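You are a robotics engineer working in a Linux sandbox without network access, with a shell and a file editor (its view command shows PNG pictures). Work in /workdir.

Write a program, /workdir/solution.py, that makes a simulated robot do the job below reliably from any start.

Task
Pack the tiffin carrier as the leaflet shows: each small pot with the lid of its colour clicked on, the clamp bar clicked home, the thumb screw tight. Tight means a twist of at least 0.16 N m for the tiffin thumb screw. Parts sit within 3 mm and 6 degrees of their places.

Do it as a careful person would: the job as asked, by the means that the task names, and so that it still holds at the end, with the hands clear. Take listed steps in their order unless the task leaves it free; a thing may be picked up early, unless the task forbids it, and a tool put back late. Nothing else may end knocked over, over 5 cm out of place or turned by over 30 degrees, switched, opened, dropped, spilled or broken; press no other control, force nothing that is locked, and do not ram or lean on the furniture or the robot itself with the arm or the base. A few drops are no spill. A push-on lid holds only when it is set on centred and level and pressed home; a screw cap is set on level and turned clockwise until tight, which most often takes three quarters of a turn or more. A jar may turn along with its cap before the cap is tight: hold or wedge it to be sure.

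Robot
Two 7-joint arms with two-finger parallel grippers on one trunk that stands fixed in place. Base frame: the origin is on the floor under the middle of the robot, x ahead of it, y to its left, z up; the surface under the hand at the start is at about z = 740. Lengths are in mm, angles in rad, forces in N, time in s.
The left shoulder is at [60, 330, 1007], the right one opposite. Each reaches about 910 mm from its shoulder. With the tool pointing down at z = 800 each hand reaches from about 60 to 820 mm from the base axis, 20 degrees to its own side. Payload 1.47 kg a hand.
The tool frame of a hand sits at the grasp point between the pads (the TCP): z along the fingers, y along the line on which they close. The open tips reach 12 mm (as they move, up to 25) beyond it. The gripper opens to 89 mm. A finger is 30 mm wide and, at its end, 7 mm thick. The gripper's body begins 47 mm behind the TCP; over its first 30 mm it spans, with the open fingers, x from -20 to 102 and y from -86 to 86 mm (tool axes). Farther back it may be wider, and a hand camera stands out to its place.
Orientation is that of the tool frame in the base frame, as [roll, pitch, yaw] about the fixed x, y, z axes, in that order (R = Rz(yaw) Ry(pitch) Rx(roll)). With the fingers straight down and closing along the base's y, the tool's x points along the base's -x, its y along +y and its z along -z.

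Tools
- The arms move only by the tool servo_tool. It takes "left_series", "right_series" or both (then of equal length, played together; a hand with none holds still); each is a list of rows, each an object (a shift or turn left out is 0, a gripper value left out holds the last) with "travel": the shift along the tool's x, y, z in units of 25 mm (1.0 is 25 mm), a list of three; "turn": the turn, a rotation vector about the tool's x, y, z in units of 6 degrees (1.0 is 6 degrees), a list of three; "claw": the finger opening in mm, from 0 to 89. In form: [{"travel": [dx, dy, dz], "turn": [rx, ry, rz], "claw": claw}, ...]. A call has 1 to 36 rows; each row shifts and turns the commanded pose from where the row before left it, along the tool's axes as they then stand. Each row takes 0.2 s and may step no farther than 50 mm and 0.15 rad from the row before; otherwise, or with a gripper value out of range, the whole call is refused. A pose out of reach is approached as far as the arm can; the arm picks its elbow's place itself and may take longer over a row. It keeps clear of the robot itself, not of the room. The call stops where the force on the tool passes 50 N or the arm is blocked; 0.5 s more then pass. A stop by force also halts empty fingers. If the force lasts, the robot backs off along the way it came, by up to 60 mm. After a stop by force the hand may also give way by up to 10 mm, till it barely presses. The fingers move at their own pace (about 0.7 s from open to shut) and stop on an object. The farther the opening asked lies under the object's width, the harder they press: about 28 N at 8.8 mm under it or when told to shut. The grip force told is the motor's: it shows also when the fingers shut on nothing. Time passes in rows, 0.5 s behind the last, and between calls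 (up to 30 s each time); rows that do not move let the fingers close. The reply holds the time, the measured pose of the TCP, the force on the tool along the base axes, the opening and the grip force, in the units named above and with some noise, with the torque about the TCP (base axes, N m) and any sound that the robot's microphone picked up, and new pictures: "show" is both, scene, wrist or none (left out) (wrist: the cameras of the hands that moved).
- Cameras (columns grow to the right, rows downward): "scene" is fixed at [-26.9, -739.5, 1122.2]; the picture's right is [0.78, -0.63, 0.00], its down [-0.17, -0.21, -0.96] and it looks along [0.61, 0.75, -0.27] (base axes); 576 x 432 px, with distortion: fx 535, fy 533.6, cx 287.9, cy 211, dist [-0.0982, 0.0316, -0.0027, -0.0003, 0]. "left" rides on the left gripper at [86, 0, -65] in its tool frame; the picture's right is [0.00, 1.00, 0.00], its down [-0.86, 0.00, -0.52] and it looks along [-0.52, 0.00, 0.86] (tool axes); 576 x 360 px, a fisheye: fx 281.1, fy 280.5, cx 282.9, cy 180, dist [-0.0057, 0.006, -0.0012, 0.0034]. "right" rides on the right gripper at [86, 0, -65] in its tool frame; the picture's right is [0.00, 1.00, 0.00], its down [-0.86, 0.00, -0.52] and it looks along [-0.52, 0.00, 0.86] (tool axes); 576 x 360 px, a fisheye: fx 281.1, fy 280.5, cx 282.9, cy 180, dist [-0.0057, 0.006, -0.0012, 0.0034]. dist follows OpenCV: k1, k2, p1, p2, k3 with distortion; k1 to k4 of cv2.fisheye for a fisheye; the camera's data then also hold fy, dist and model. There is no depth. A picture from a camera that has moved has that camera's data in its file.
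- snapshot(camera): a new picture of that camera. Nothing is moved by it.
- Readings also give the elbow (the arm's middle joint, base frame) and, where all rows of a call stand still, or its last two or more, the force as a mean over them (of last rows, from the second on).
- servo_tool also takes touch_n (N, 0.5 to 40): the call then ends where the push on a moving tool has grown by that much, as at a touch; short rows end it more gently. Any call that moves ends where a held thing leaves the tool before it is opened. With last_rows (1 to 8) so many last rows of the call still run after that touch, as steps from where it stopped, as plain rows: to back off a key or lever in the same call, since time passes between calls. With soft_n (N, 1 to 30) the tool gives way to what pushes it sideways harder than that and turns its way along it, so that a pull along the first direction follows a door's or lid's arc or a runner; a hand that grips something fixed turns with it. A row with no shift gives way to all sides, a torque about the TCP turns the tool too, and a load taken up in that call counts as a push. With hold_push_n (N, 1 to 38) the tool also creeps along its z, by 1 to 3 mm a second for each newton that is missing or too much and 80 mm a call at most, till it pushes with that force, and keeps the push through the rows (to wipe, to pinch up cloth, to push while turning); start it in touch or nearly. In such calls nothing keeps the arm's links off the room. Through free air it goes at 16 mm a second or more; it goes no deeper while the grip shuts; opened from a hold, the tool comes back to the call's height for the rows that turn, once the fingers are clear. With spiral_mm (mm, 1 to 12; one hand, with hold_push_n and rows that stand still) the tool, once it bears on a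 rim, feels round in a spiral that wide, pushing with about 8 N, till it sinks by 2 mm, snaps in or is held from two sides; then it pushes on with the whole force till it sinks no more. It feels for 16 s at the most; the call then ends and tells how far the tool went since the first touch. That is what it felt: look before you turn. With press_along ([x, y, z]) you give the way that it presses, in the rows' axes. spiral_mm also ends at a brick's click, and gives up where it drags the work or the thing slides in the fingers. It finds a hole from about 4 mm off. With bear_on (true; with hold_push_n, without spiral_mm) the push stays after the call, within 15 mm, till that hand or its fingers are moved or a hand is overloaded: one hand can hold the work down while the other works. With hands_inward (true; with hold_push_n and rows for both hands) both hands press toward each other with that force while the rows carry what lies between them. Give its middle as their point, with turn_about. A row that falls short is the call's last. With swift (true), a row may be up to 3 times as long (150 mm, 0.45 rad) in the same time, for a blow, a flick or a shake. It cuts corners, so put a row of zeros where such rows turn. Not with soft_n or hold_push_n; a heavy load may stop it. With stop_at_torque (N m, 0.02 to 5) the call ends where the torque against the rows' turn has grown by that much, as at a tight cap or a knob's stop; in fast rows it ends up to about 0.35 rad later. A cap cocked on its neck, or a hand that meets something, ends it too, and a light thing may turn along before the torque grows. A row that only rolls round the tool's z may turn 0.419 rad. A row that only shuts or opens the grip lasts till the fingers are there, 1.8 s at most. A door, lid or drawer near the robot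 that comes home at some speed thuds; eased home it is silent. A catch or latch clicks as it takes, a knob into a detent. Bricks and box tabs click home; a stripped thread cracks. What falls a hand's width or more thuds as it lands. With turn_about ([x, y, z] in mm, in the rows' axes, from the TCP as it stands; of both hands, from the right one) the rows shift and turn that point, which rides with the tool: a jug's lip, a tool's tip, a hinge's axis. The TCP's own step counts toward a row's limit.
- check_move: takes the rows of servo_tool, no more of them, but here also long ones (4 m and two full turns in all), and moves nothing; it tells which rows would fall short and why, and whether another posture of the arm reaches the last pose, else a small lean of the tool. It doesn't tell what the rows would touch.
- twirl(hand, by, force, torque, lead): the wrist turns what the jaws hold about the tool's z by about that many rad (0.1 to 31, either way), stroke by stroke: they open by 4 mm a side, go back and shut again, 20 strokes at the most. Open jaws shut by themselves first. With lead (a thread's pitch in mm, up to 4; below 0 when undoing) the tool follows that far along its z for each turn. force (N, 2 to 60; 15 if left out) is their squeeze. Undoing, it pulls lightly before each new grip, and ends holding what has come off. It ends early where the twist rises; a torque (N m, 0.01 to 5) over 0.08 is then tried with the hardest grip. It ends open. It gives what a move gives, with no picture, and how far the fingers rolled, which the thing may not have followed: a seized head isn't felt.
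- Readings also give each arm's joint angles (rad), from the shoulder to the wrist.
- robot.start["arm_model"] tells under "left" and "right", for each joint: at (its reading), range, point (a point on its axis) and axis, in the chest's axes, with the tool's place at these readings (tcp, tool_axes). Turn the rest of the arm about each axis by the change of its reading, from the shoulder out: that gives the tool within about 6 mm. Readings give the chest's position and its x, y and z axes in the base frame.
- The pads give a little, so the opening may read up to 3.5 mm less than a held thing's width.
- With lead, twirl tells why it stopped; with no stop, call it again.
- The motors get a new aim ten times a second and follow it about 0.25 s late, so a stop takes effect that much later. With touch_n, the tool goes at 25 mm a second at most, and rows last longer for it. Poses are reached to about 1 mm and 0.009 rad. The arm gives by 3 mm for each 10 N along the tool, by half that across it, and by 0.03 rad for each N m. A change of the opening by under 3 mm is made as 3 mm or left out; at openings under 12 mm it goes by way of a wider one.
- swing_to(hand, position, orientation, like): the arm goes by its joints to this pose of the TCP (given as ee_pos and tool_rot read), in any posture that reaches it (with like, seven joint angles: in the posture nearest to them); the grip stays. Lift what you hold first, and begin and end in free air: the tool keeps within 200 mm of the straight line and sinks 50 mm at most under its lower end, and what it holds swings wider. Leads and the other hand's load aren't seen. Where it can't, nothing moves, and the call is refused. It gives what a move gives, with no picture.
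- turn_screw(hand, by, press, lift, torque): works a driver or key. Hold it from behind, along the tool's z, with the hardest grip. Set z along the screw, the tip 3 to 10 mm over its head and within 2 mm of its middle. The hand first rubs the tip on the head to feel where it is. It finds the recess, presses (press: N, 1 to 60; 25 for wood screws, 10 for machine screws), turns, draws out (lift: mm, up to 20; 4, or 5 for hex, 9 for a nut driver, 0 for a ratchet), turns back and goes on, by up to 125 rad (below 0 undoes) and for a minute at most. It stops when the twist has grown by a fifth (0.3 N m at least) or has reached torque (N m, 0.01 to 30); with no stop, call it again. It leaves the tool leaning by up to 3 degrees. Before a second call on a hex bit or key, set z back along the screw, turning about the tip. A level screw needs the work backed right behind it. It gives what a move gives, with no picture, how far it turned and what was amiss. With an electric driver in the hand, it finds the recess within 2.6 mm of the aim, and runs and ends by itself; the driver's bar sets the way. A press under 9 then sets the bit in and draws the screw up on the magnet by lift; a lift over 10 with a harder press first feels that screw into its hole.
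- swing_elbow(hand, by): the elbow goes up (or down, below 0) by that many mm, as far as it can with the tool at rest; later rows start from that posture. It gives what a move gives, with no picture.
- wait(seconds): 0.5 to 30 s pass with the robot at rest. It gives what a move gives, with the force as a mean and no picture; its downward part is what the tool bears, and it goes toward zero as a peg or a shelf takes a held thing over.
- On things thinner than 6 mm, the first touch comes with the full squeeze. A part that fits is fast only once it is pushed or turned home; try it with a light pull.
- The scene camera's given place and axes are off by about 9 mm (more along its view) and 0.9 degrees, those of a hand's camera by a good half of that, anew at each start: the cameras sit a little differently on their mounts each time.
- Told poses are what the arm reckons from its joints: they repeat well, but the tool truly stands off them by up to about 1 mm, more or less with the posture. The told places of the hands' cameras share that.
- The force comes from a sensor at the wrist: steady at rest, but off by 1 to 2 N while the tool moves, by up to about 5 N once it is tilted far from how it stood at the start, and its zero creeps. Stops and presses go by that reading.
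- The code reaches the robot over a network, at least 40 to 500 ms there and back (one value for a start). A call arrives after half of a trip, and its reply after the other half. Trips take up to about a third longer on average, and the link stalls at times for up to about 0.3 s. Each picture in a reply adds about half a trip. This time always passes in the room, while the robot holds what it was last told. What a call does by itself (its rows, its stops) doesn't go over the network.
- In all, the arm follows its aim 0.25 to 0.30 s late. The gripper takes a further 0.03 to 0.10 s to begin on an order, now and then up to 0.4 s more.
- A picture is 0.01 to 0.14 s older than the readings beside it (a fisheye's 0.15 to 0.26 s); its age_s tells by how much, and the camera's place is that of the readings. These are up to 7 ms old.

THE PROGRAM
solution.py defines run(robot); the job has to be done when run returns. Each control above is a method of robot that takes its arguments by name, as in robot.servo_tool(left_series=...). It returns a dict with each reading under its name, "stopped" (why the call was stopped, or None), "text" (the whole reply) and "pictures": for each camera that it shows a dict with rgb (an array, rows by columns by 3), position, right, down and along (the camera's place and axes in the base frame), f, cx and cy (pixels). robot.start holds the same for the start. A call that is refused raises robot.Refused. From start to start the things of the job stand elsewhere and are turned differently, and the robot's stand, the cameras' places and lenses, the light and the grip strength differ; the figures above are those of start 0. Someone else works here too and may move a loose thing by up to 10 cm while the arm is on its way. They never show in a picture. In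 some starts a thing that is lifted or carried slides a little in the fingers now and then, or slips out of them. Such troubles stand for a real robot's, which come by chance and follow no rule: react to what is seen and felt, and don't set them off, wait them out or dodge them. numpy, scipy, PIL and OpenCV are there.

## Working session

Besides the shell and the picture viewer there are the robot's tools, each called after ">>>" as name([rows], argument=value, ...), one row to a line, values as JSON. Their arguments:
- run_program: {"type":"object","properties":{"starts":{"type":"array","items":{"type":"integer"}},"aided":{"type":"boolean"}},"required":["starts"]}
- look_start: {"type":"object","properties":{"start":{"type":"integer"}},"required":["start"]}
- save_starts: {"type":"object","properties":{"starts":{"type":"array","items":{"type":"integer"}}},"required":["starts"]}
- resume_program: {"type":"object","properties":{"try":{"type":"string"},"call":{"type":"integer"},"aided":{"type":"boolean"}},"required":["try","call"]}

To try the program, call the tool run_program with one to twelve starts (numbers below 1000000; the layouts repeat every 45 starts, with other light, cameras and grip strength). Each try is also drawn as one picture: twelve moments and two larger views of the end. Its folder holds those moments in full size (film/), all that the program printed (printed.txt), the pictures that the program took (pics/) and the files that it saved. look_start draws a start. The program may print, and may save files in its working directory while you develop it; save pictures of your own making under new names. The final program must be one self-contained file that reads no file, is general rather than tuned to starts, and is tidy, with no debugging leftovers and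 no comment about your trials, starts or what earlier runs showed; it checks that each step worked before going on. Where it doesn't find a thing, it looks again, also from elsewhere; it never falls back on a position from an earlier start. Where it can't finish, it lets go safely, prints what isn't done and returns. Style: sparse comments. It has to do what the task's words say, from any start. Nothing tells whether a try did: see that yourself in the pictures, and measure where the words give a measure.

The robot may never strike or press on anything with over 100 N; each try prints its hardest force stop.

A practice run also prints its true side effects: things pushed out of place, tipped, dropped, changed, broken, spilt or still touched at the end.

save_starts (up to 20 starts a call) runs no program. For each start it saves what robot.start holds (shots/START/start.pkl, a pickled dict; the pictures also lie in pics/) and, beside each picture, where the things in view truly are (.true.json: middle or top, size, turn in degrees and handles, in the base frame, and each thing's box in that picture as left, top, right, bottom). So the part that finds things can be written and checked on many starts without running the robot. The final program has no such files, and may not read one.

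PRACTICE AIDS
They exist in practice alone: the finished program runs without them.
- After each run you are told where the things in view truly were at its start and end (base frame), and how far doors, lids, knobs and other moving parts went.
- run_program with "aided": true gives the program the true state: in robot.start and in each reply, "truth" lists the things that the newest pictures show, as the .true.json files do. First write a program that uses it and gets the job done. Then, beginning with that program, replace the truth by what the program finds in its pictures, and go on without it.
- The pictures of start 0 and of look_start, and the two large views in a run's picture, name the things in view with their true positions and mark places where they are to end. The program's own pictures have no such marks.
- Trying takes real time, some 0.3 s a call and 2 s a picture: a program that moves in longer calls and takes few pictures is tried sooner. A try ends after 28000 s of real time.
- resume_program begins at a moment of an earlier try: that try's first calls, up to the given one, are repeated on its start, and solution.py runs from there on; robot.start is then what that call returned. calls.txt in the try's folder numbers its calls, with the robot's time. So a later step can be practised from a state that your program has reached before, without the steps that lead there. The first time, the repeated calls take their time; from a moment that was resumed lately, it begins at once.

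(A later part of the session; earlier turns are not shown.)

```bash
cd /workdir && wc -l src/*.py && cp -r src src_066 && cat src/m_job.py
```

```text
   73 src/a_head.py
   11 src/b_dims.py
  202 src/c_arm.py
  212 src/d_view.py
   98 src/e_shapes.py
   72 src/f_maps.py
  321 src/g_things.py
  267 src/h_scene.py
  688 src/m_job.py
 1944 total


# ---------------------------------------------------------------- the job

Step = namedtuple('Step', 'words work args vital', defaults=((), True))
SEAT, SIDES = (-7, 0.7), (0, np.pi)
NUDGES = 1.3 * np.array([(0, 0, 0), (0, 0, 0), (1, 0, 0), (-1, 0, 0), (0, 1, 0), (0, -1, 0),
                         (1, 1, 0), (-1, -1, 0), (1, -1, 0), (-1, 1, 0), (2, 0, 0), (-2, 0, 0)])


class Hold:
    """A thing's pose in the hand. A round thing's y axis is taken along the line on which the fingers close."""

    def __init__(self, arm, thing):
        self.arm, self.thing, self.width = arm, thing, arm.width
        self.take(thing.p, thing.R)
        grip = self.p - self.R[:, 2] * self.p[2] / self.R[2, 2]
        if isinstance(thing, Tin):
            self.p = self.p - grip + [0, np.sign(grip[1]) * TIN_WALL, 0]
        else:
            self.p[1] -= self.p[1] if thing.lying else grip[1]

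    def take(self, p, R):
        if self.thing.round:
            x = unit(np.cross(self.arm.R[:, 1], R[:, 2]))
            R = np.c_[x, np.cross(R[:, 2], x), R[:, 2]]
        self.p, self.R = self.arm.R.T @ (p - self.arm.p), self.arm.R.T @ R

    @property
    def pose(self):
        return self.arm.p + self.arm.R @ self.p, self.arm.R @ self.R

    @property
    def gripped(self):
        return self.arm.squeezing and self.arm.width > self.width - 1.5

    @property
    def slipping(self):
        """Whether a tin hangs askew, or has slid so far that only its rim is left between the fingers."""
        left = tip_depth(self.width) + TIN_HEIGHT - self.p[2]
        return isinstance(self.thing, Tin) and (left < 8 or norm(self.R[:2, 2]) > 0.09)

    def hand(self, p, R):
        """The hand's pose that puts the thing at this pose."""
        return p - R @ self.R.T @ self.p, R @ self.R.T

    def let_go(self):
        self.thing.p, self.thing.R = self.last_pose = self.pose

    def regrips(self):
        """Grasps for taking the thing the same way again: where it was let go, and where it is now."""
        thing, (p, R) = self.thing, self.last_pose
        poses = (p, R), (thing.p, spin(bearing((R if thing.round else thing.R)[:, 0])))
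        return [Grasp(*self.hand(*pose), thing.opening, thing.width) for pose in poses]

    def outline(self):
        """Points on the thing and the hand, in the tool frame."""
        return np.vstack([self.p + self.thing.hull() @ self.R.T, hand_points(round(self.width))])

    def height_over(self, level, R):
        """How high the hand has to be for the thing and the fingers to clear a level."""
        return max(level - (self.outline() @ R[2]).min(), CRUISE - 5)

    def measure(self, view):
        """Finds the thing in the hand: about as it was gripped, or else wherever it has slid to."""
        thing, (p, R) = self.thing, self.pose
        pivot = (self.arm.p + self.arm.R[:, 2] * 17 - p) @ R[:, 2]
        axes = np.eye(3) if isinstance(thing, Screw) else view.R
        fit = surest(Fit([view], thing.shape, p, R, thing.slid, reaches, axes, pivot)
                     for reaches in ((8, 4, 2.5, 2), (22, 12, 6, 3, 2)))
        if not self.gripped or fit.score < 0.3:
            raise Trouble(f'the {thing.name} is not seen in the hand')
        kept = Fit([view], thing.shape, p, R, thing.gripped, (5, 2.5, 2), axes)
        # One picture tells little about a shift along the line of sight.
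        shift, tilt = fit.p - p, norm(fit.R[:, 2] - R[:, 2]) * thing.radius
        close = norm(np.cross(shift, unit(p - view.eye))) < 1.6 and norm(shift) < 6 and tilt < 1.5
        if norm(kept.p - p) < 1.6 and (close or kept.score > 0.8 * fit.score):
            fit = kept
        self.take(fit.p, fit.R)

    def mask(self, view):
        p, R = self.pose
        return view.without(p + self.thing.hull() @ R.T)


class Job:
    def __init__(self, robot):
        state = dict(robot.start)
        self.arms = self.left, self.right = Arm(robot, 'left', state), Arm(robot, 'right', state)
        self.scene, self.refused = Scene(), robot.Refused
        self.arm = self.hold = self.last = None

    def park(self):
        if self.arm:
            self.arm.retire()
        self.arm = None

    def use(self, arm):
        if self.arm is not arm:
            self.park()
        self.arm = arm
        return arm

    def serves(self, arm):
        return arm.spare(at(self.scene.frame.p, 950)) > 20

    def arm_for(self, p):
        """The arm on that side of the carrier, unless only the other one reaches both this place and the carrier."""
        arms = self.arms if p[1] > self.scene.frame.p[1] + 60 else self.arms[::-1]
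        return max(arms, key=lambda arm: (min(arm.spare(p), 15), self.serves(arm)))

    def view_from(self, arm, p, yaw):
        self.use(arm)
        if p[2] >= CRUISE or norm((arm.p - p)[:2]) > 20:
            arm.travel(at(p, max(p[2], CRUISE)), down(yaw), claw=89)
        if p[2] < CRUISE:
            arm.move(arm.within(p), down(yaw))
        return self.scene.unpacked(arm.look()) if self.scene.packed else arm.look()

    # finding things

    def survey(self):
        scene, views = self.scene, []
        for arm in self.arms:
            arm.retire()
        for dx in (0, 80, -80):
            for arm, stations in ((self.left, [(450, 200, 270), (540, 280, 180), (450, 300, 90)]),
                                  (self.right, [(450, -100, 90), (520, -180, 180), (430, -180, 270)])):
                views += [self.view_from(arm, np.array([x + dx, y, 1060.0]), rad(yaw)) for x, y, yaw in stations]
            if scene.find_frame(views):
                break
        else:
            raise Trouble('the frame is not found')
        over_frame = [(0, 0, CRUISE, 270), (0, 0, CRUISE, 90)]
        for arm, stations in ((self.right, [(-110, -390, CRUISE, 270), (-70, -390, CRUISE, 180)]
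                               + [(-60, -250, 880, yaw) for yaw in (90, 180, 270)] + over_frame),
                              (self.left, [(-50, 290, 900, yaw) for yaw in (90, 180, 270)] + over_frame)):
            views += [self.view_from(arm, at(scene.frame.p, z) + [dx, dy, 0], rad(yaw)) for dx, dy, z, yaw in stations]
            calibrate(arm, views, [scene.frame], True)
        scene.measure_board(views)
        missing = scene.search(scene.loose, views, scene.board.p, (260, 580))
        flat = [thing for thing in scene.loose
                if thing not in missing and thing.p[2] == BOARD and scene.inside(thing.p) > 5]
        for arm in (self.right, self.left):
            calibrate(arm, views, [scene.frame] + flat, False)
        scene.measure_frame(views[-2:])
        for thing in missing:
            self.hunt(thing)

    def hunt(self, thing):
        """Looks for a thing around where it was last, then all over the table."""
        scene, views, last = self.scene, [], thing.p
        if last is not None:
            arm = self.arm_for(last)
            for yaw in (180, 180 + 70 * arm.sign, 180 - 70 * arm.sign):
                spot = at(last, CRUISE + 20) + 10 * heading(rad(yaw))
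                views.append(self.view_from(arm, spot, bearing(spot - arm.shoulder) + rad(yaw)))
                if not scene.search([thing], views, last, 170):
                    return
        for dy in (-420, -250, -80, 110, 260, 390):
            arm = self.left if dy > 0 else self.right
            for dx, yaw in ((-90, 180), (40, 180), (-60, 90 * -arm.sign)):
                views.append(self.view_from(arm, at(scene.board.p, CRUISE + 10) + [dx + 50, dy, 0], rad(yaw)))
            if not scene.search([thing], views, scene.board.p + [0, dy, 0], 330, 0.45):
                return
        raise Trouble(f'the {thing.name} is not found')

    # taking and setting down

    def choose_grasp(self, arm, thing, failed):
        """The best grasp, and how much room the hand has there."""
        blocks = self.scene.blocks([thing])

        def room(grasp):
            return self.scene.clearance(grasp.p + hand_points(grasp.opening) @ grasp.R.T, blocks)

        def merit(grasp):
            roll = abs(arm.roll(grasp.p, grasp.R))
            if roll > 2.45:
                return -np.inf
            free = room(grasp)
            tried = sum(angle_between(other.R, grasp.R) < 0.35 and other.width == grasp.width for other in failed)
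            return (min(free, 12) + 5 * min(free - 5, 0) + 12 * grasp.direct - grasp.cost - 15 * tried
                    + 2 * min(arm.spare(grasp.p, grasp.R), 0) - arm.cramped(grasp.p, grasp.R)
                    - 1.5 * roll - 1.5 * angle_between(arm.R, grasp.R))

        best = max(thing.grasps(), key=merit)
        return best, room(best)

    def approach(self, arm, thing, views, failed, sure):
        """Comes down over a thing in stages, looking at each; gives the grasp, or None if it must begin anew."""
        scene = self.scene
        grasp, _ = self.choose_grasp(arm, thing, failed)
        arm.travel(at(grasp.p, CRUISE), down(yaw_of(grasp.R)), claw=grasp.opening)
        for stage, height in enumerate((95, 38, None)):
            view = scene.unpacked(arm.look())
            if stage == 0:
                scene.review(view, thing)
            if facing([view], thing.p, thing.radius):
                if scene.still_there(thing, view, stage == 0):
                    views.append(view)
                    scene.refine(thing, views)
                elif not sure:
                    views.clear()
                    if scene.search([thing], [view], thing.p, 130, 0.45, 3):
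                        self.hunt(thing)
                    return None
            last, (grasp, room) = grasp, self.choose_grasp(arm, thing, failed)
            strayed = norm(grasp.p - last.p) > 20 or angle_between(grasp.R, last.R) > 0.4
            if strayed or not height and grasp.width != last.width:
                return None
            if height:
                guard = {'touch_n': 8} if room < 3 else {}
                if arm.go(arm.within(grasp.p + UP * height), grasp.R, claw=grasp.opening, **guard)['stopped']:
                    failed.append(grasp)
                    return None
        return grasp

    def close_on(self, arm, thing, grasp, back=UP):
        """The last of the way to a grasp, and grips; tells whether the thing is in this hand."""
        if not (arm.feel(grasp.p + back * 24, grasp.R, 5, 8) or arm.feel(grasp.p, grasp.R, 3, 5)):
            arm.settle(grasp.p, grasp.R)
        if norm(arm.p - grasp.p) < 2.5:
            arm.grip(thing.squeeze)
            if arm.squeezing and abs(arm.width - grasp.width) < 2.5:
                self.arm, self.hold = arm, Hold(arm, thing)
                return True
            arm.grip(grasp.opening)
        return False

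    def lift(self):
        """Up and, as far as there is room, in from the board's edge."""
        arm, thing, scene = self.arm, self.hold.thing, self.scene
        points, blocks = arm.p + self.hold.outline() @ arm.R.T, scene.blocks([thing])
        shares = () if isinstance(thing, (Bar, Screw)) else (1, 0.6, 0.3)
        for way in (UP * 55 + share * scene.inward(thing.p, thing.radius + 40) for share in shares):
            room = min(scene.clearance(points + way * s, blocks) for s in np.linspace(0.1, 1, 10))
            if room > 6 and arm.spare(arm.p + way) > 0:
                return arm.move(arm.p + way, step=12)
        arm.move(arm.p + UP * 25, step=8)

    def take(self, thing):
        """Grips a thing and lifts it; tells whether it can go to its place as it is held."""
        views, failed, sure = [], [], False
        for _ in range(10):
            if thing.p is None:
                self.hunt(thing)
            arm, before = self.use(self.arm_for(thing.p)), thing.p
            grasp = self.approach(arm, thing, views, failed, sure)
            sure = not grasp and norm(thing.p - before) < 5
            if grasp:
                if self.close_on(arm, thing, grasp):
                    self.lift()
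                    return grasp.direct and self.serves(arm)
                views.clear()
                failed.append(grasp)
        raise Trouble(f'the {thing.name} could not be gripped')

    def turn_over(self):
        """Passes a thing that is upside down to the other hand; both are level and face each other."""
        hold, giver = self.hold, self.arm
        thing, taker = hold.thing, self.right if giver is self.left else self.left
        giver.travel(MEETING, down(giver.sign * np.pi / 2))
        giver.move(MEETING, giver.level(0))
        hold.measure(giver.look())
        hold.let_go()
        grasp = thing.second_grasp(taker.level(np.pi / 2 * thing.round))
        back = -grasp.R[:, 2]
        try:
            taker.travel(grasp.p + back * 160, grasp.R, claw=grasp.opening)
            taker.move(grasp.p + back * 45, grasp.R, step=20)
            if self.close_on(taker, thing, grasp, back):
                giver.grip(hold.width + 14)
        finally:
            idle = giver if self.arm is taker else taker
            idle.move(idle.p - idle.R[:, 2] * 120, step=10)
            idle.retire()

    def fetch(self, thing):
        for _ in range(5):
            if self.take(thing):
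                if not thing.inverted:
                    return self.hold
                self.turn_over()
            self.set_aside()
        raise Trouble(f'the {thing.name} could not be gripped the right way')

    def carry(self, p, R):
        """Over everything, to above where the thing has this pose."""
        hold, arm = self.hold, self.arm
        hand, axes = hold.hand(p, R)
        if max(axes[2, 2], arm.R[2, 2]) > -0.8 and angle_between(axes, arm.R) > 0.3:
            arm.rise(1060)
            arm.move(arm.within(at((arm.p + hand) / 2, 1060)), down(yaw_of(axes)), step=30)
            arm.move(arm.within(at(hand, 1060)), axes, step=30)
        else:
            arm.rise(hold.height_over(OVERHEAD, arm.R))
        arm.move(arm.within(at(hand, hold.height_over(OVERHEAD, axes))), axes, step=30)

    def lower(self, p, R, legs, force, slack):
        """Down onto a place in legs (height, step), of which the last may end in a touch; tells if it got there."""
        arm = self.arm
        hand, axes = self.hold.hand(p, R)
        for height, step in legs[:-1]:
            if arm.feel(hand + UP * height, axes, step, force + step / 2) and arm.p[2] > hand[2] + height + 1:
                return False
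        for extra in (0, 2):
            arm.feel(hand + UP * legs[-1][0], axes, legs[-1][1], force + extra)
            if arm.p[2] < hand[2] + slack:
                return arm.p[2] > hand[2] - 4.5
        return False

    def release(self, opening):
        self.last, self.hold = self.hold, None
        self.last.let_go()
        self.arm.grip(opening)

    def free_pose(self, barred):
        """A pose on the board for what the hand holds, with room around it and within easy reach."""
< truncated lines 331-368 >
...[2], R)
                hold.thing.p, hold.thing.R = at(hold.thing.p, z), R
                return arm.move(arm.p + UP * 45, step=10)
            barred.append(p)
        raise Trouble(f'the {hold.thing.name} could not be set down')

    def put(self, place, legs, force=2.0, slack=2.5):
        """Brings what the hand holds to its place in the carrier, looking at both before it goes down."""
        hold, arm = self.hold, self.arm
        for tried, nudge in enumerate(NUDGES):
            self.carry(*place())
            view = arm.look()
            hold.measure(view)
            if hold.slipping or not self.scene.follow_carrier([hold.mask(view)]):
                break
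            (p, R), arm.snapped = place(), False
            if self.lower(p + R @ nudge, R, legs, force, slack + tried / 8):
                return
        self.set_aside()
        views = self.look_round()
        self.scene.follow_carrier(views)
        self.scene.measure_frame(views)
        raise Trouble(f'the {hold.thing.name} does not go into its place')

    def regrip(self, thing):
        """Takes a thing out of the carrier: a tin wherever there is room, else the way it was put in."""
        arm = self.arm
        grasps = [self.choose_grasp(arm, thing, [])[0]] if isinstance(thing, Tin) else []
        for grasp in grasps + (self.last.regrips() if self.last and self.last.thing is thing else []):
            arm.travel(at(grasp.p, CRUISE), grasp.R, claw=grasp.opening)
            if self.close_on(arm, thing, grasp):
                arm.move(arm.p + UP * 25, step=4)
                if not grasp.direct:
                    self.set_aside()
                    self.fetch(thing)
                return
        raise Trouble(f'the {thing.name} could not be gripped again')

    def pack(self, thing, put, check):
        """Puts a thing in and checks it; one that sits badly is taken out and put in anew."""
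        if not self.scene.carries(thing):
            self.fetch(thing)
            put(self.hold, self.arm)
        if not check():
            self.regrip(thing)
            put(self.hold, self.arm)
            if not check():
                raise Trouble(f'the {thing.name} does not sit in its place')
        self.scene.pack(thing)

    def look_in(self, yaw=np.pi, height=995):
        """A view into the top of the carrier, which is measured again."""
        arm = self.arm
        arm.rise(height, 12)
        arm.move(arm.within(at(self.scene.frame.p + 40 * heading(yaw), height)), down(yaw), claw=70)
        return arm.look()

    def look_round(self):
        return [self.look_in(np.pi + rad(angle) * self.arm.sign, CRUISE) for angle in (-60, 0)]

    def find_inside(self, thing, shape, z, height=995):
        """Measures a thing that lies level at this height in the carrier, from other sides too if need be."""
        R = spin(bearing(thing.R[:, 0]))
        for yaw in rad([180, 130, 230]):
            view = self.look_in(yaw, height)
            self.scene.follow_carrier([view])
            for shifts in ([0], [10 * heading(way) for way in YAWS[::6]]):
                fit = surest(Fit([view], shape, at(thing.p, z) + shift, R, thing.free, reaches)
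                             for shift in shifts for reaches in ((6, 3, 2), (16, 8, 4, 2)))
                if fit.score > 0.4:
                    return thing.take(fit)
        self.scene.lose(thing)
        raise Trouble(f'the {thing.name} is not seen in the carrier')

    def touch(self, p, R):
        """Sets the shut finger tips on a point from above; gives the height at which they met it."""
        arm = self.arm
        arm.rise(p[2] + tip_depth(0) + 10, 8)
        arm.grip(0)
        arm.move(p + UP * (tip_depth(0) + 9), R, step=25)
        arm.feel(p + UP * (tip_depth(0) - 6), R, 1, 2)
        return arm.p[2] - tip_depth(0)

    def click(self, p, R):
        """Presses on a point harder and harder till a snap is heard, unless what lies there is too high."""
        arm = self.arm
        if self.touch(p, R) < p[2] + 4.5:
            arm.press(38)
        arm.move(arm.p + UP * 15, step=5)
        return arm.snapped

    # the leaflet's steps

    def nested(self, thing, level, free):
        """Whether a tin or the lid lies level and all the way down in the one below."""
        scene, frame, views = self.scene, self.scene.frame, self.look_round()
        flat, fit = scene.find_in_frame(thing, views, level, free)
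        low = fit.p[2] + TIN_RADIUS * norm(fit.R[:2, 2]) < level + 2.6
        scene.measure_frame(views, 0 if low and norm((flat.p - frame.p)[:2]) < 5 else 32)
        thing.take(flat if low else fit)
        return low and norm((flat.p - frame.p)[:2]) < 5 and (thing.round or abs(flat.R[:, 0] @ frame.R[:, 1]) < 0.1)

    def stack(self, tin):
        scene, frame = self.scene, self.scene.frame
        level = BOARD + BASE_HEIGHT if scene.top is frame else scene.top.p[2] + TIN_PITCH

        def put(hold, arm):
            def effort(R):
                hand, axes = hold.hand(at(frame.p, OVERHEAD), frame.R @ R)
                return max(abs(arm.roll(hand, axes)), 2.2) * 1000 - arm.spare(hand)

            half_turn = min((np.eye(3), spin(np.pi)), key=effort)
            legs = [(964 - level, 3), (952 - level, 1), (9, 3), SEAT]
            self.put(lambda: (at((frame.p + scene.top.p) / 2, level), frame.R @ half_turn), legs, 3, 1)
            self.release(tin.opening)

        self.pack(tin, put, lambda: self.nested(tin, level, 'xyzabc'))

    def outward(self, angle):
        """From the divided tin's middle to a compartment; angle 0 is the one nearest to the robot."""
        way = self.scene.tins[-1].R[:, 1]
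        return spin(angle) @ (-np.sign(way[0]) * way)

    def compartment(self, angle, radius=COMPARTMENT):
        return self.scene.tins[-1].p + UP * TIN_FLOOR + radius * self.outward(angle)

    def in_compartment(self, thing, shape, angle):
        self.find_inside(thing, shape, self.compartment(angle)[2])
        placed = norm(thing.p - self.compartment(angle)) < thing.leeway
        thing.leeway = min(thing.leeway + 0.15, 2.8)
        return placed

    def set_pot(self, pot, angle):
        pot.offset = -6 * np.cos(angle)

        def put(hold, arm):
            self.put(lambda: (self.compartment(angle), spin(bearing(self.outward(0)))), [(47, 3), (4, 2), SEAT])
            self.release(pot.opening)

        self.pack(pot, put, lambda: self.in_compartment(pot, pot_rim, angle))

    def close_pot(self, cap, pot, angle):
        cap.offset, seat = -5 * np.cos(angle), pot.p[2] + CAP_SEAT

        def put(hold, arm):
            self.put(lambda: (at(pot.p, seat), spin(bearing(self.outward(0)))), [(31, 3), (11, 2), SEAT])
            self.release(cap.opening)

        def check():
            self.find_inside(cap, cap_top, seat)
            return norm((cap.p - pot.p)[:2]) < 5 and self.click(cap.p + UP * cap.height, down(bearing(self.outward(0))))

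        self.pack(cap, put, check)

    def draw(self, thing, shift):
        """Draws a thing along the divided tin's floor with the finger tips on its top."""
        self.touch(thing.p + UP * thing.height, down(bearing(self.outward(0))))
        self.arm.move(self.arm.p + shift + 0.8 * unit(shift), step=0.6, hold_push_n=2)
        self.arm.move(self.arm.p + UP * 15, step=5)

    def centre_pots(self):
        for cap, angle in zip(self.scene.caps, SIDES):
            for leeway in (1.1, 1.3, 1.6, 2.0, 2.4):
                self.find_inside(cap, cap_top, self.compartment(angle)[2] + CAP_SEAT)
                off = at(self.compartment(angle) - cap.p, 0)
                if norm(off) < leeway:
                    break
                self.draw(cap, off)
            else:
                raise Trouble(f'the pot with the {cap.name} does not stay in its place')

    def set_laddoo(self, laddoo, angle):
        """The fingers only fit in at one place between the pots' lids and the wall, and stay clear of the dividers."""
        def way():
            yaws = bearing(self.outward(angle)) + np.array([0, np.pi])
            return spin(min(yaws, key=lambda yaw: abs(self.arm.roll(self.compartment(angle), down(yaw)))))

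        def beyond(R):
            """How much farther out than the fingers' middle it would lie."""
            return (R @ self.hold.R.T @ self.hold.p) @ self.outward(angle)

        def put(hold, arm):
            if not -2 < beyond(way()) < 1.2:
                self.set_aside()
                self.fetch(laddoo)
            R, legs = way(), [(50, 3), (8, 2), (1.5, 0.7)]
            self.put(lambda: (self.compartment(angle, np.clip(COMPARTMENT, 33.2 + beyond(R), 34 + beyond(R))), R),
                     legs, 2, 5)
            self.release(laddoo.opening)

        def check():
            """One that lies beyond the fingers' reach is rolled back."""
            for _ in range(5):
                placed = self.in_compartment(laddoo, laddoo_shape, angle)
                off = self.compartment(angle) - laddoo.p
                if not 4.2 < norm(off) < 16:
                    break
                self.draw(laddoo, 1.6 * off)
            return placed

        self.pack(laddoo, put, check)

    def set_lid(self, lid):
        frame, tin = self.scene.frame, self.scene.tins[-1]
        level = tin.p[2] + TIN_PITCH

        def put(hold, arm):
            legs = [(46, 3), (33, 1), (9, 3), SEAT]
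            self.put(lambda: (at((frame.p + 2 * tin.p) / 3, level), spin(np.pi)), legs, 2, 2.8)
            arm.press(6)
            self.release(lid.opening)

        self.pack(lid, put, lambda: self.nested(lid, level, 'xyzab'))

    def clamp(self, bar):
        frame = self.scene.frame

        def put(hold, arm):
            half_turn = min((np.eye(3), spin(np.pi)), key=lambda R: abs(arm.roll(*hold.hand(frame.p, frame.R @ R))))
            self.put(lambda: (frame.p + UP * (BAR_SEAT + 1), frame.R @ half_turn), [(14, 3), (5, 1), SEAT], 3)
            self.release(bar.opening)

        def check():
            self.find_inside(bar, bar_shape, BOARD + BAR_SEAT, 1035)
            yaws = bearing(bar.R[:, 0]) + np.array([0, np.pi])
            R = down(min(yaws, key=lambda yaw: abs(self.arm.roll(bar.p, down(yaw)))))
            return norm((bar.p - frame.p)[:2]) < 5 and self.click(bar.p + UP * bar.height, R)

        self.pack(bar, put, check)

    def screw_in_bar(self, screw, z):
        arm, bar = self.arm, self.scene.bar
        for yaw in rad([180, 150, 210]):
            arm.travel(at(bar.p, 1050), down(bearing(bar.p - arm.shoulder) + yaw), claw=50)
            view = arm.look()
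            self.scene.follow_carrier([view])
            fit = Fit([view], screw_head, at(bar.p, z))
            if fit.score > 0.4 and norm((fit.p - bar.p)[:2]) < 4:
                screw.take(fit)
                return True
        return False

    def start_screw(self, screw):
        """With a level hand: first the tip on the bar beside the hole, which tells its height, then into the hole."""
        bar = self.scene.bar

        def put(hold, arm):
            R = spin(bearing(bar.p - arm.shoulder) - rad(60) * arm.sign + np.pi)
            beside = 28 * bar.R[:, 0] * np.sign(bar.R[1, 0]) * arm.sign + UP * SCREW_ON_BAR
            self.put(lambda: (bar.p + beside, R), [(14, 3), SEAT], 3, 14)
            arm.feel(arm.p - UP * 14, arm.R, 0.7, 3)
            p, axes = hold.pose
            hold.take(at(p, bar.p[2] + SCREW_ON_BAR), axes)
            self.put(lambda: (bar.p + UP * SCREW_LOOSE, R), [(16, 3), SEAT], 3, 3.5)
            self.release(45)
            arm.move(arm.p + UP * 50, step=15)
            arm.retire()

        def check():
            if not self.screw_in_bar(screw, bar.p[2] + SCREW_LOOSE):
                self.scene.lose(screw)
                raise Trouble(f'the {screw.name} is not seen in the bar')
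            return True

        self.pack(screw, put, check)

    def tighten(self, screw):
        arm, lowest = self.arm, self.scene.bar.p[2] + SCREW_TIGHT
        if not self.screw_in_bar(screw, screw.p[2]):
            raise Trouble(f'the {screw.name} is not seen in the bar')
        R = down(yaw_of(arm.R))
        arm.settle(screw.p + UP * 36, R)
        arm.feel(screw.p + UP * 18, R, 3, 4)
        for calls in range(1, 5):
            stopped = arm.call('twirl', hand=arm.side, by=18, force=10, torque=0.06, lead=1.25)['stopped']
            arm.move(at(screw.p, max(screw.p[2] - 3.5 * calls, lowest) + 18), R)
            if stopped:
                break
        tight = 'twist' in (stopped or '') and arm.twist(0.22)
        screw.p = at(screw.p, self.touch(at(screw.p, lowest + 11), R) - 7)
        arm.rise(1040, 10)
        if not tight or screw.p[2] > lowest + 3:
            raise Trouble(f'the {screw.name} is not tight')

    def steps(self):
        scene = self.scene
        return [Step('the frame found', self.survey),
                *(Step(f'the {tin.name} in the frame', self.stack, (tin,)) for tin in scene.tins),
                *(Step(f'the {pot.name} in its compartment', self.set_pot, (pot, side))
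                  for pot, side in zip(scene.pots, SIDES)),
                *(Step(f'the {cap.name} clicked on', self.close_pot, (cap, pot, side))
                  for cap, pot, side in zip(scene.caps, scene.pots, SIDES)),
                Step('the closed pots centred', self.centre_pots, vital=False),
                *(Step(f'the {laddoo.name} in its place', self.set_laddoo, (laddoo, side + np.pi / 2), vital=False)
                  for laddoo, side in zip(scene.laddoos, SIDES)),
                Step('the pots still in their places', self.centre_pots, vital=False),
                Step('the lid on', self.set_lid, (scene.lid,)),
                Step('the clamp bar clicked home', self.clamp, (scene.bar,)),
                Step('the thumb screw in the bar', self.start_screw, (scene.screw,)),
                Step('the thumb screw tight', self.tighten, (scene.screw,))]

    def free_hand(self):
        """Sets down what the hand still holds; what it has lost will be looked for below it."""
        hold, arm = self.hold, self.arm
        if hold and hold.gripped:
            self.set_aside()
        elif hold:
            self.last, self.hold = hold, None
            hold.let_go()
            hold.thing.p = at(hold.thing.p, BOARD)
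        if arm:
            arm.rise(CRUISE, 12)

    def attempt(self, work, args=()):
        for _ in range(8):
            try:
                self.free_hand()
                work(*args)
                return True
            except (Trouble, self.refused) as trouble:
                print('Trouble:', trouble)
        return False


def run(robot):
    job, undone = Job(robot), []
    for step in job.steps():
        if any(failed.vital for failed in undone) or not job.attempt(step.work, step.args):
            undone.append(step)
    job.attempt(job.park)
    if undone:
        print('Not done:', '; '.join(step.words for step in undone))
```

```bash
cd /workdir && sed -n 328,372p src/m_job.py; cat src/b_dims.py src/d_view.py
```

```text
        merit -= np.maximum(-arm.sign * spots[:, 1] - 150, 0) / 2
        for spot in barred:
            merit[norm(spots - spot, axis=1) < 100] -= 100

        def offer(best, rest, yaw):
            height, tilt, cost = rest
            p, R = spots[best] + UP * height, spin(yaw) @ tilt
            hand, axes = hold.hand(p, R)
            room = scene.clearance(hand + hand_points(round(hold.width) + 12) @ axes.T, blocks)
            roll, next_roll = (abs(each.roll(hand, axes)) for each in (arm, self.arm_for(p)))
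            return (merit[best] - cost + min(room, 10) + 5 * min(room - 4, 0) - arm.cramped(hand, axes)
                    + min(arm.spare(at(hand, CRUISE), axes), 0) / 4 - 30 * max(roll - 2.3, 0)
                    - 3 * abs(next_roll - np.pi / 2) - 20 * axes[2, 2]), p, R

        choices = product(peaks(merit - merit.min() + 1, spots, 25, 8, 1), thing.rests(), YAWS[::3])
        return max((offer(*choice) for choice in choices), key=lambda offer: offer[0])[1:]

    def set_aside(self):
        """Sets what the hand holds on a free spot of the board, so that it can be taken afresh."""
        hold, arm, barred = self.hold, self.arm, []
        while len(barred) < 4:
            p, R = self.free_pose(barred)
            hand, axes = hold.hand(p, R)
            self.carry(p, R)
            if norm((arm.p - hand)[:2]) < 50:
                arm.move(hand + UP * 70, axes)
                self.lower(p, R, [(10, 3), SEAT], 3, 6)
            if norm(arm.p - hand) < 25:
                self.release(hold.width + 12)
                z, R = (BOARD, align(R[:, 2], UP) @ R) if R[2, 2] > 0.5 else (p[2], R)
                hold.thing.p, hold.thing.R = at(hold.thing.p, z), R
                return arm.move(arm.p + UP * 45, step=10)
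            barred.append(p)
        raise Trouble(f'the {hold.thing.name} could not be set down')

    def put(self, place, legs, force=2.0, slack=2.5):
        """Brings what the hand holds to its place in the carrier, looking at both before it goes down."""
        hold, arm = self.hold, self.arm
        for tried, nudge in enumerate(NUDGES):
            self.carry(*place())
            view = arm.look()
            hold.measure(view)
            if hold.slipping or not self.scene.follow_carrier([hold.mask(view)]):
                break
            (p, R), arm.snapped = place(), False


BOARD, TABLE, OVERHEAD, CRUISE = 752.0, 740.0, 988.0, 1010.0
TIN_RADIUS, TIN_WALL, TIN_HEIGHT, TIN_PITCH, TIN_FLOOR, LUG_TOP = 57.3, 56.2, 45.0, 40.0, 5.0, 38.3
MEETING = np.array([400.0, -90.0, 1090.0])
BASE_HEIGHT, FRAME_HEIGHT = 6.3, 209.0
COMPARTMENT, CAP_SEAT, BAR_SEAT = 33.0, 16.0, 197.0
SCREW_ON_BAR, SCREW_LOOSE, SCREW_TIGHT = 43.5, 34.5, 27.0
# In the frame's axes: the board's middle and half size. In the board's: the screw's holder and the bar's rests.
BOARD_MIDDLE, BOARD_HALF = np.array([0.0, -50.0, 0.0]), np.array([430.0, 165.0])
FIXTURES = [(385, -60, 22, 15), (305, 85, 12, 22), (385, 85, 12, 22)]


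# ---------------------------------------------------------------- pictures

CAMERA_AT = np.array([86.3, 0.0, -64.2])
CAMERA_AXES = np.array([[0, 1, 0], [-0.856, 0, -0.517], [-0.517, 0, 0.856]]).T
OPPONENT = np.array([[0.58, 0.58, 0.58], [1.4, -1.4, 0], [0.8, 0.8, -1.6]], np.float32).T
# Tints are log(R/G), log(G/B), balanced on the board's wood. Colours: least and most hue, least saturation.
WOOD = np.array([0.19, 0.2])
COLOURS = {'red': (-45, 25, 0.2), 'orange': (48, 65.5, 0.55), 'yellow': (66, 100, 0.42), 'green': (105, 180, 0.24)}


def sample(image, pixels):
    flat = np.asarray(pixels, np.float32).reshape(pixels.shape[0], -1, 2)
    values = cv2.remap(image, flat[..., 0], flat[..., 1], cv2.INTER_LINEAR, borderValue=0)
    return values.reshape(pixels.shape[:-1] + image.shape[2:])


class View:
    """A hand camera's picture; its place follows from the tool's pose and the arm's mount estimate."""

    def __init__(self, picture, arm):
        self.arm, self.p, self.width = arm, arm.p, arm.width
        self.rgb = cv2.GaussianBlur(picture['rgb'].astype(np.float32), (0, 0), 0.6)
        self.colour = self.rgb @ OPPONENT
        self.tint, self.paints = -np.diff(np.log(self.rgb + 8), axis=2), {}
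        told = np.array([picture[k] for k in ('right', 'down', 'along')]).T
        self.told_axes = Rotation.from_matrix(told).as_matrix()
        self.R = Rotation.from_matrix(told @ CAMERA_AXES.T).as_matrix()
        self.focal = np.array([picture['f'], picture.get('fy', picture['f'])])
        self.middle = np.array([picture['cx'], picture['cy']])
        self.dist = np.r_[np.array(picture['dist'], float)[:4][::-1], 1.0]
        self.clear = self.clear_pixels()

    @property
    def eye(self):
        return self.p + self.R @ (CAMERA_AT + self.arm.mount[3:6])

    @property
    def axes(self):
        return self.told_axes @ turn(self.arm.mount[:3])

    def project(self, points):
        d = (np.asarray(points, float) - self.eye) @ self.axes
        r = np.hypot(d[..., 0], d[..., 1]) + 1e-9
        angle = np.arctan2(r, d[..., 2])
        stretch = angle * np.polyval(self.dist, np.minimum(angle, 1.3) ** 2) / r * (1 + self.arm.mount[6])
        return d[..., :2] * stretch[..., None] * self.focal + self.middle

    def read(self, layer, points):
        """The layer's values at these points, and how well each point is seen."""
        pixels = self.project(points)
        weight = (sample(self.clear, pixels) > 0.99) * np.clip((620 - norm(points - self.eye, axis=-1)) / 250, 0, 1)
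        return sample(layer, pixels), weight.astype(np.float32)

    def painted(self, colour):
        if colour not in self.paints:
            least, most, saturation = COLOURS[colour]
            u, v = np.moveaxis(self.tint - self.arm.wood + WOOD, 2, 0)
            hue = np.degrees(np.arctan2(v, u))
            share = (hue > least) * (hue < most) * np.clip((np.hypot(u, v) - saturation) / 0.12 + 0.5, 0, 1)
            self.paints[colour] = share.astype(np.float32)
        return self.paints[colour]

    def blank(self, mask, points):
        points = points[(points - self.eye) @ self.axes[:, 2] > 0.1 * norm(points - self.eye, axis=1)]
        if len(points) > 2:
            cv2.fillConvexPoly(mask, cv2.convexHull(self.project(points).astype(np.int32)), 0)

    def without(self, points):
        """This view with the body that spans these points masked out."""
        view = copy.copy(self)
        view.clear = self.clear.copy()
        self.blank(view.clear, points)
        return view

    def clear_pixels(self):
        """Where the picture shows the room rather than the fingers or the lens's dark corners."""
        rows, columns = self.rgb.shape[:2]
        clear = np.zeros((rows, columns), np.uint8)
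        cv2.circle(clear, tuple(self.middle.astype(int).tolist()), 280, 1, -1)
        clear[[0, 1, -2, -1]] = clear[:, [0, 1, -2, -1]] = 0
        half, tip = self.width / 2, tip_depth(self.width)
        margin = 1.0 if self.arm.mount.any() else 5.0
        for side in (-1, 1):
            pad = [(x * (15 + margin), side * (half + y), tip + z) for x in (-1, 1)
                   for y, z in ((-margin, margin), (7 + margin, margin), (-margin, -40), (12 + margin, -40))]
            link = [(x * (16 + margin), side * y, z) for x in (-1, 1)
                    for y, z in ((half, tip - 38), (half + 32, tip - 38), (half + 40, tip - 52), (0, -55), (50, -75))]
            for part in (pad, link):
                self.blank(clear, self.p + np.array(part) @ self.R.T)
        return clear.astype(np.float32)

    def seek(self, points, tangents, kind, reach):
        """The edge nearest to each point of a curve: its pixel, the curve's normal and the edge's strength."""
        pixels = self.project(points)
        along = self.project(points + tangents * 0.1) - pixels
        along /= norm(along, axis=1, keepdims=True) + 1e-9
        normal = along[:, ::-1] * [1, -1]
        zoom = np.ones(len(points))
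        if kind == 'ridge':
            zoom = np.clip(0.8 * self.focal[0] / norm(points - self.eye, axis=1), 1, 2.5)
        offsets = np.arange(-reach - 2, reach + 2.1, 0.5)
        grid = pixels[:, None] + (normal * zoom[:, None])[:, None] * offsets[:, None]
        profile = sum(sample(self.colour, grid + along[:, None] * k) for k in (-1, 0, 1)) / 3
        if kind == 'ridge':
            light = profile[..., 0]
            response = light[:, 4:-4] - 0.7 * np.maximum(light[:, :-8], light[:, 8:]) \
                - 0.3 * np.minimum(light[:, :-8], light[:, 8:])
        else:
            change = profile[:, 5:-3] - profile[:, 3:-5]
            response = norm(change * ([0.3, 1, 1] if kind == 'hue' else [1, 1, 1]), axis=2)
        offsets = offsets[4:-4]
        peaks = (response[:, 1:-1] >= response[:, :-2]) & (response[:, 1:-1] > response[:, 2:])
        merit = response[:, 1:-1] * peaks * np.exp(-0.7 * (offsets[1:-1] / reach) ** 2)
        best, row = merit.argmax(1) + 1, np.arange(len(points))
        low, top, high = (response[row, best + k] for k in (-1, 0, 1))
        shift = offsets[best] + 0.25 * np.clip((high - low) / np.maximum(2 * top - low - high, 1e-6), -1, 1)
        found = pixels + normal * (shift * zoom)[:, None]
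        seen = sample(self.clear, np.stack([pixels, found], 1)).min(1) > 0.99
        strength = np.where(merit.max(1) > 0, np.clip(top / 12, 0, 1), 0)
        return found[seen], normal[seen], strength[seen], seen


# ---------------------------------------------------------------- outlines
# A shape gives its visible curves (points, tangents, kind of edge) for an eye in the thing's own frame.

def arc(radius, z, kind, middle=0.0, half=np.pi, spacing=2.5):
    angles = middle + np.linspace(-half, half, int(max(6, 2 * half * radius / spacing)), endpoint=False)
    cos, sin = np.cos(angles), np.sin(angles)
    return np.c_[radius * cos, radius * sin, np.full(len(cos), z)], np.c_[-sin, cos, 0 * cos], kind


def line(a, b, kind='step', spacing=2.5):
    a, b = np.array(a, float), np.array(b, float)
    s = np.linspace(0.1, 0.9, int(max(2, norm(b - a) / spacing)))[:, None]
    return a + (b - a) * s, np.tile(unit(b - a), (len(s), 1)), kind


def drum(eye, radius, bottom, top, kind):
    """The silhouette of a cylinder."""
    towards, half = bearing(eye), np.arccos(min(1, radius / max(norm(eye[:2]), 1e-6)))
    spacing = min(2.5, radius / 10)
    curves = [arc(radius, z, kind, towards + np.pi, np.pi - half, spacing) for z, faces in
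              ((top, eye[2] > top), (bottom, eye[2] < bottom)) if faces]
    if half > 0.1:
        curves += [arc(radius, z, kind, towards, half, spacing) for z, faces in
                   ((top, eye[2] > top), (bottom, eye[2] < bottom)) if not faces]
        for side in (radius * heading(towards - half), radius * heading(towards + half)):
            curves.append(line(at(side, bottom), at(side, top), kind, spacing))
    return curves


def residuals(marks, R, p):
    return np.concatenate([((view.project(p + points @ R.T) - found) * normal).sum(1) * weight
                           for view, points, found, normal, weight in marks])


def adjust(misfit, x, scale, stiffness):
    """One robust least-squares step from x, each unknown drawn to zero by its stiffness."""
    error = misfit(x)
    J = np.stack([(misfit(x + 0.05 * nudge) - error) / 0.05 for nudge in np.eye(len(x))], 1)
    step = np.zeros(len(x))
    for _ in range(12):
        weighted = J.T / (1 + ((error + J @ step) / scale) ** 2)
        step = -np.linalg.solve(weighted @ J + stiffness * np.eye(len(x)), weighted @ error + stiffness * x)
    return x + step


def surest(fits):
    return max(fits, key=lambda fit: fit.score)


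class Fit:
    """A shape's pose, fitted to the edges in some views. It may shift along x, y, z and turn about them: a, b, c."""

    def __init__(self, views, shape, p, R=None, free='xy', reaches=(8, 4, 2.5, 2), axes=np.eye(3), pivot=0.0):
        self.p, self.R, self.axes, self.pivot = np.array(p, float), np.eye(3) if R is None else R, axes, pivot
        self.score, self.count, self.marks = 0.0, 0, []
        index = ['xyzabc'.index(letter) for letter in free]
        for reach in reaches:
            self.marks = self.gather(views, shape, reach)
            self.count = sum(len(mark[1]) for mark in self.marks)
            if self.count < 12:
                self.score = 0.0
                return
            x = adjust(lambda x: residuals(self.marks, *self.moved(index, x)), np.zeros(len(index)), reach / 4, 0.02)
            self.R, self.p = self.moved(index, x)
            weight = np.concatenate([mark[4] for mark in self.marks])
            self.score = np.mean(weight * (np.abs(residuals(self.marks, self.R, self.p)) < 0.9 * weight))

    def doubted(self):
        """Marks the fit down, so that one with fewer freedoms wins where it does about as well."""
        self.score -= 0.06
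        return self

    def moved(self, index, x):
        change = np.zeros(6)
        change[index] = x
        R = turn(self.axes @ change[3:] / 50) @ self.R
        return R, self.p + self.axes @ change[:3] + (self.R[:, 2] - R[:, 2]) * self.pivot

    def gather(self, views, shape, reach):
        marks = []
        for view in views:
            curves, own = shape(self.R.T @ (view.eye - self.p)), []
            for kind in sorted({curve[2] for curve in curves}):
                points, tangents = (np.vstack([curve[k] for curve in curves if curve[2] == kind]) for k in (0, 1))
                found, normal, weight, seen = view.seek(self.p + points @ self.R.T, tangents @ self.R.T, kind, reach)
                own.append((points[seen], found, normal, weight))
            marks.append((view, *map(np.concatenate, zip(*own))))
        return [mark for mark in marks if len(mark[1])]
```

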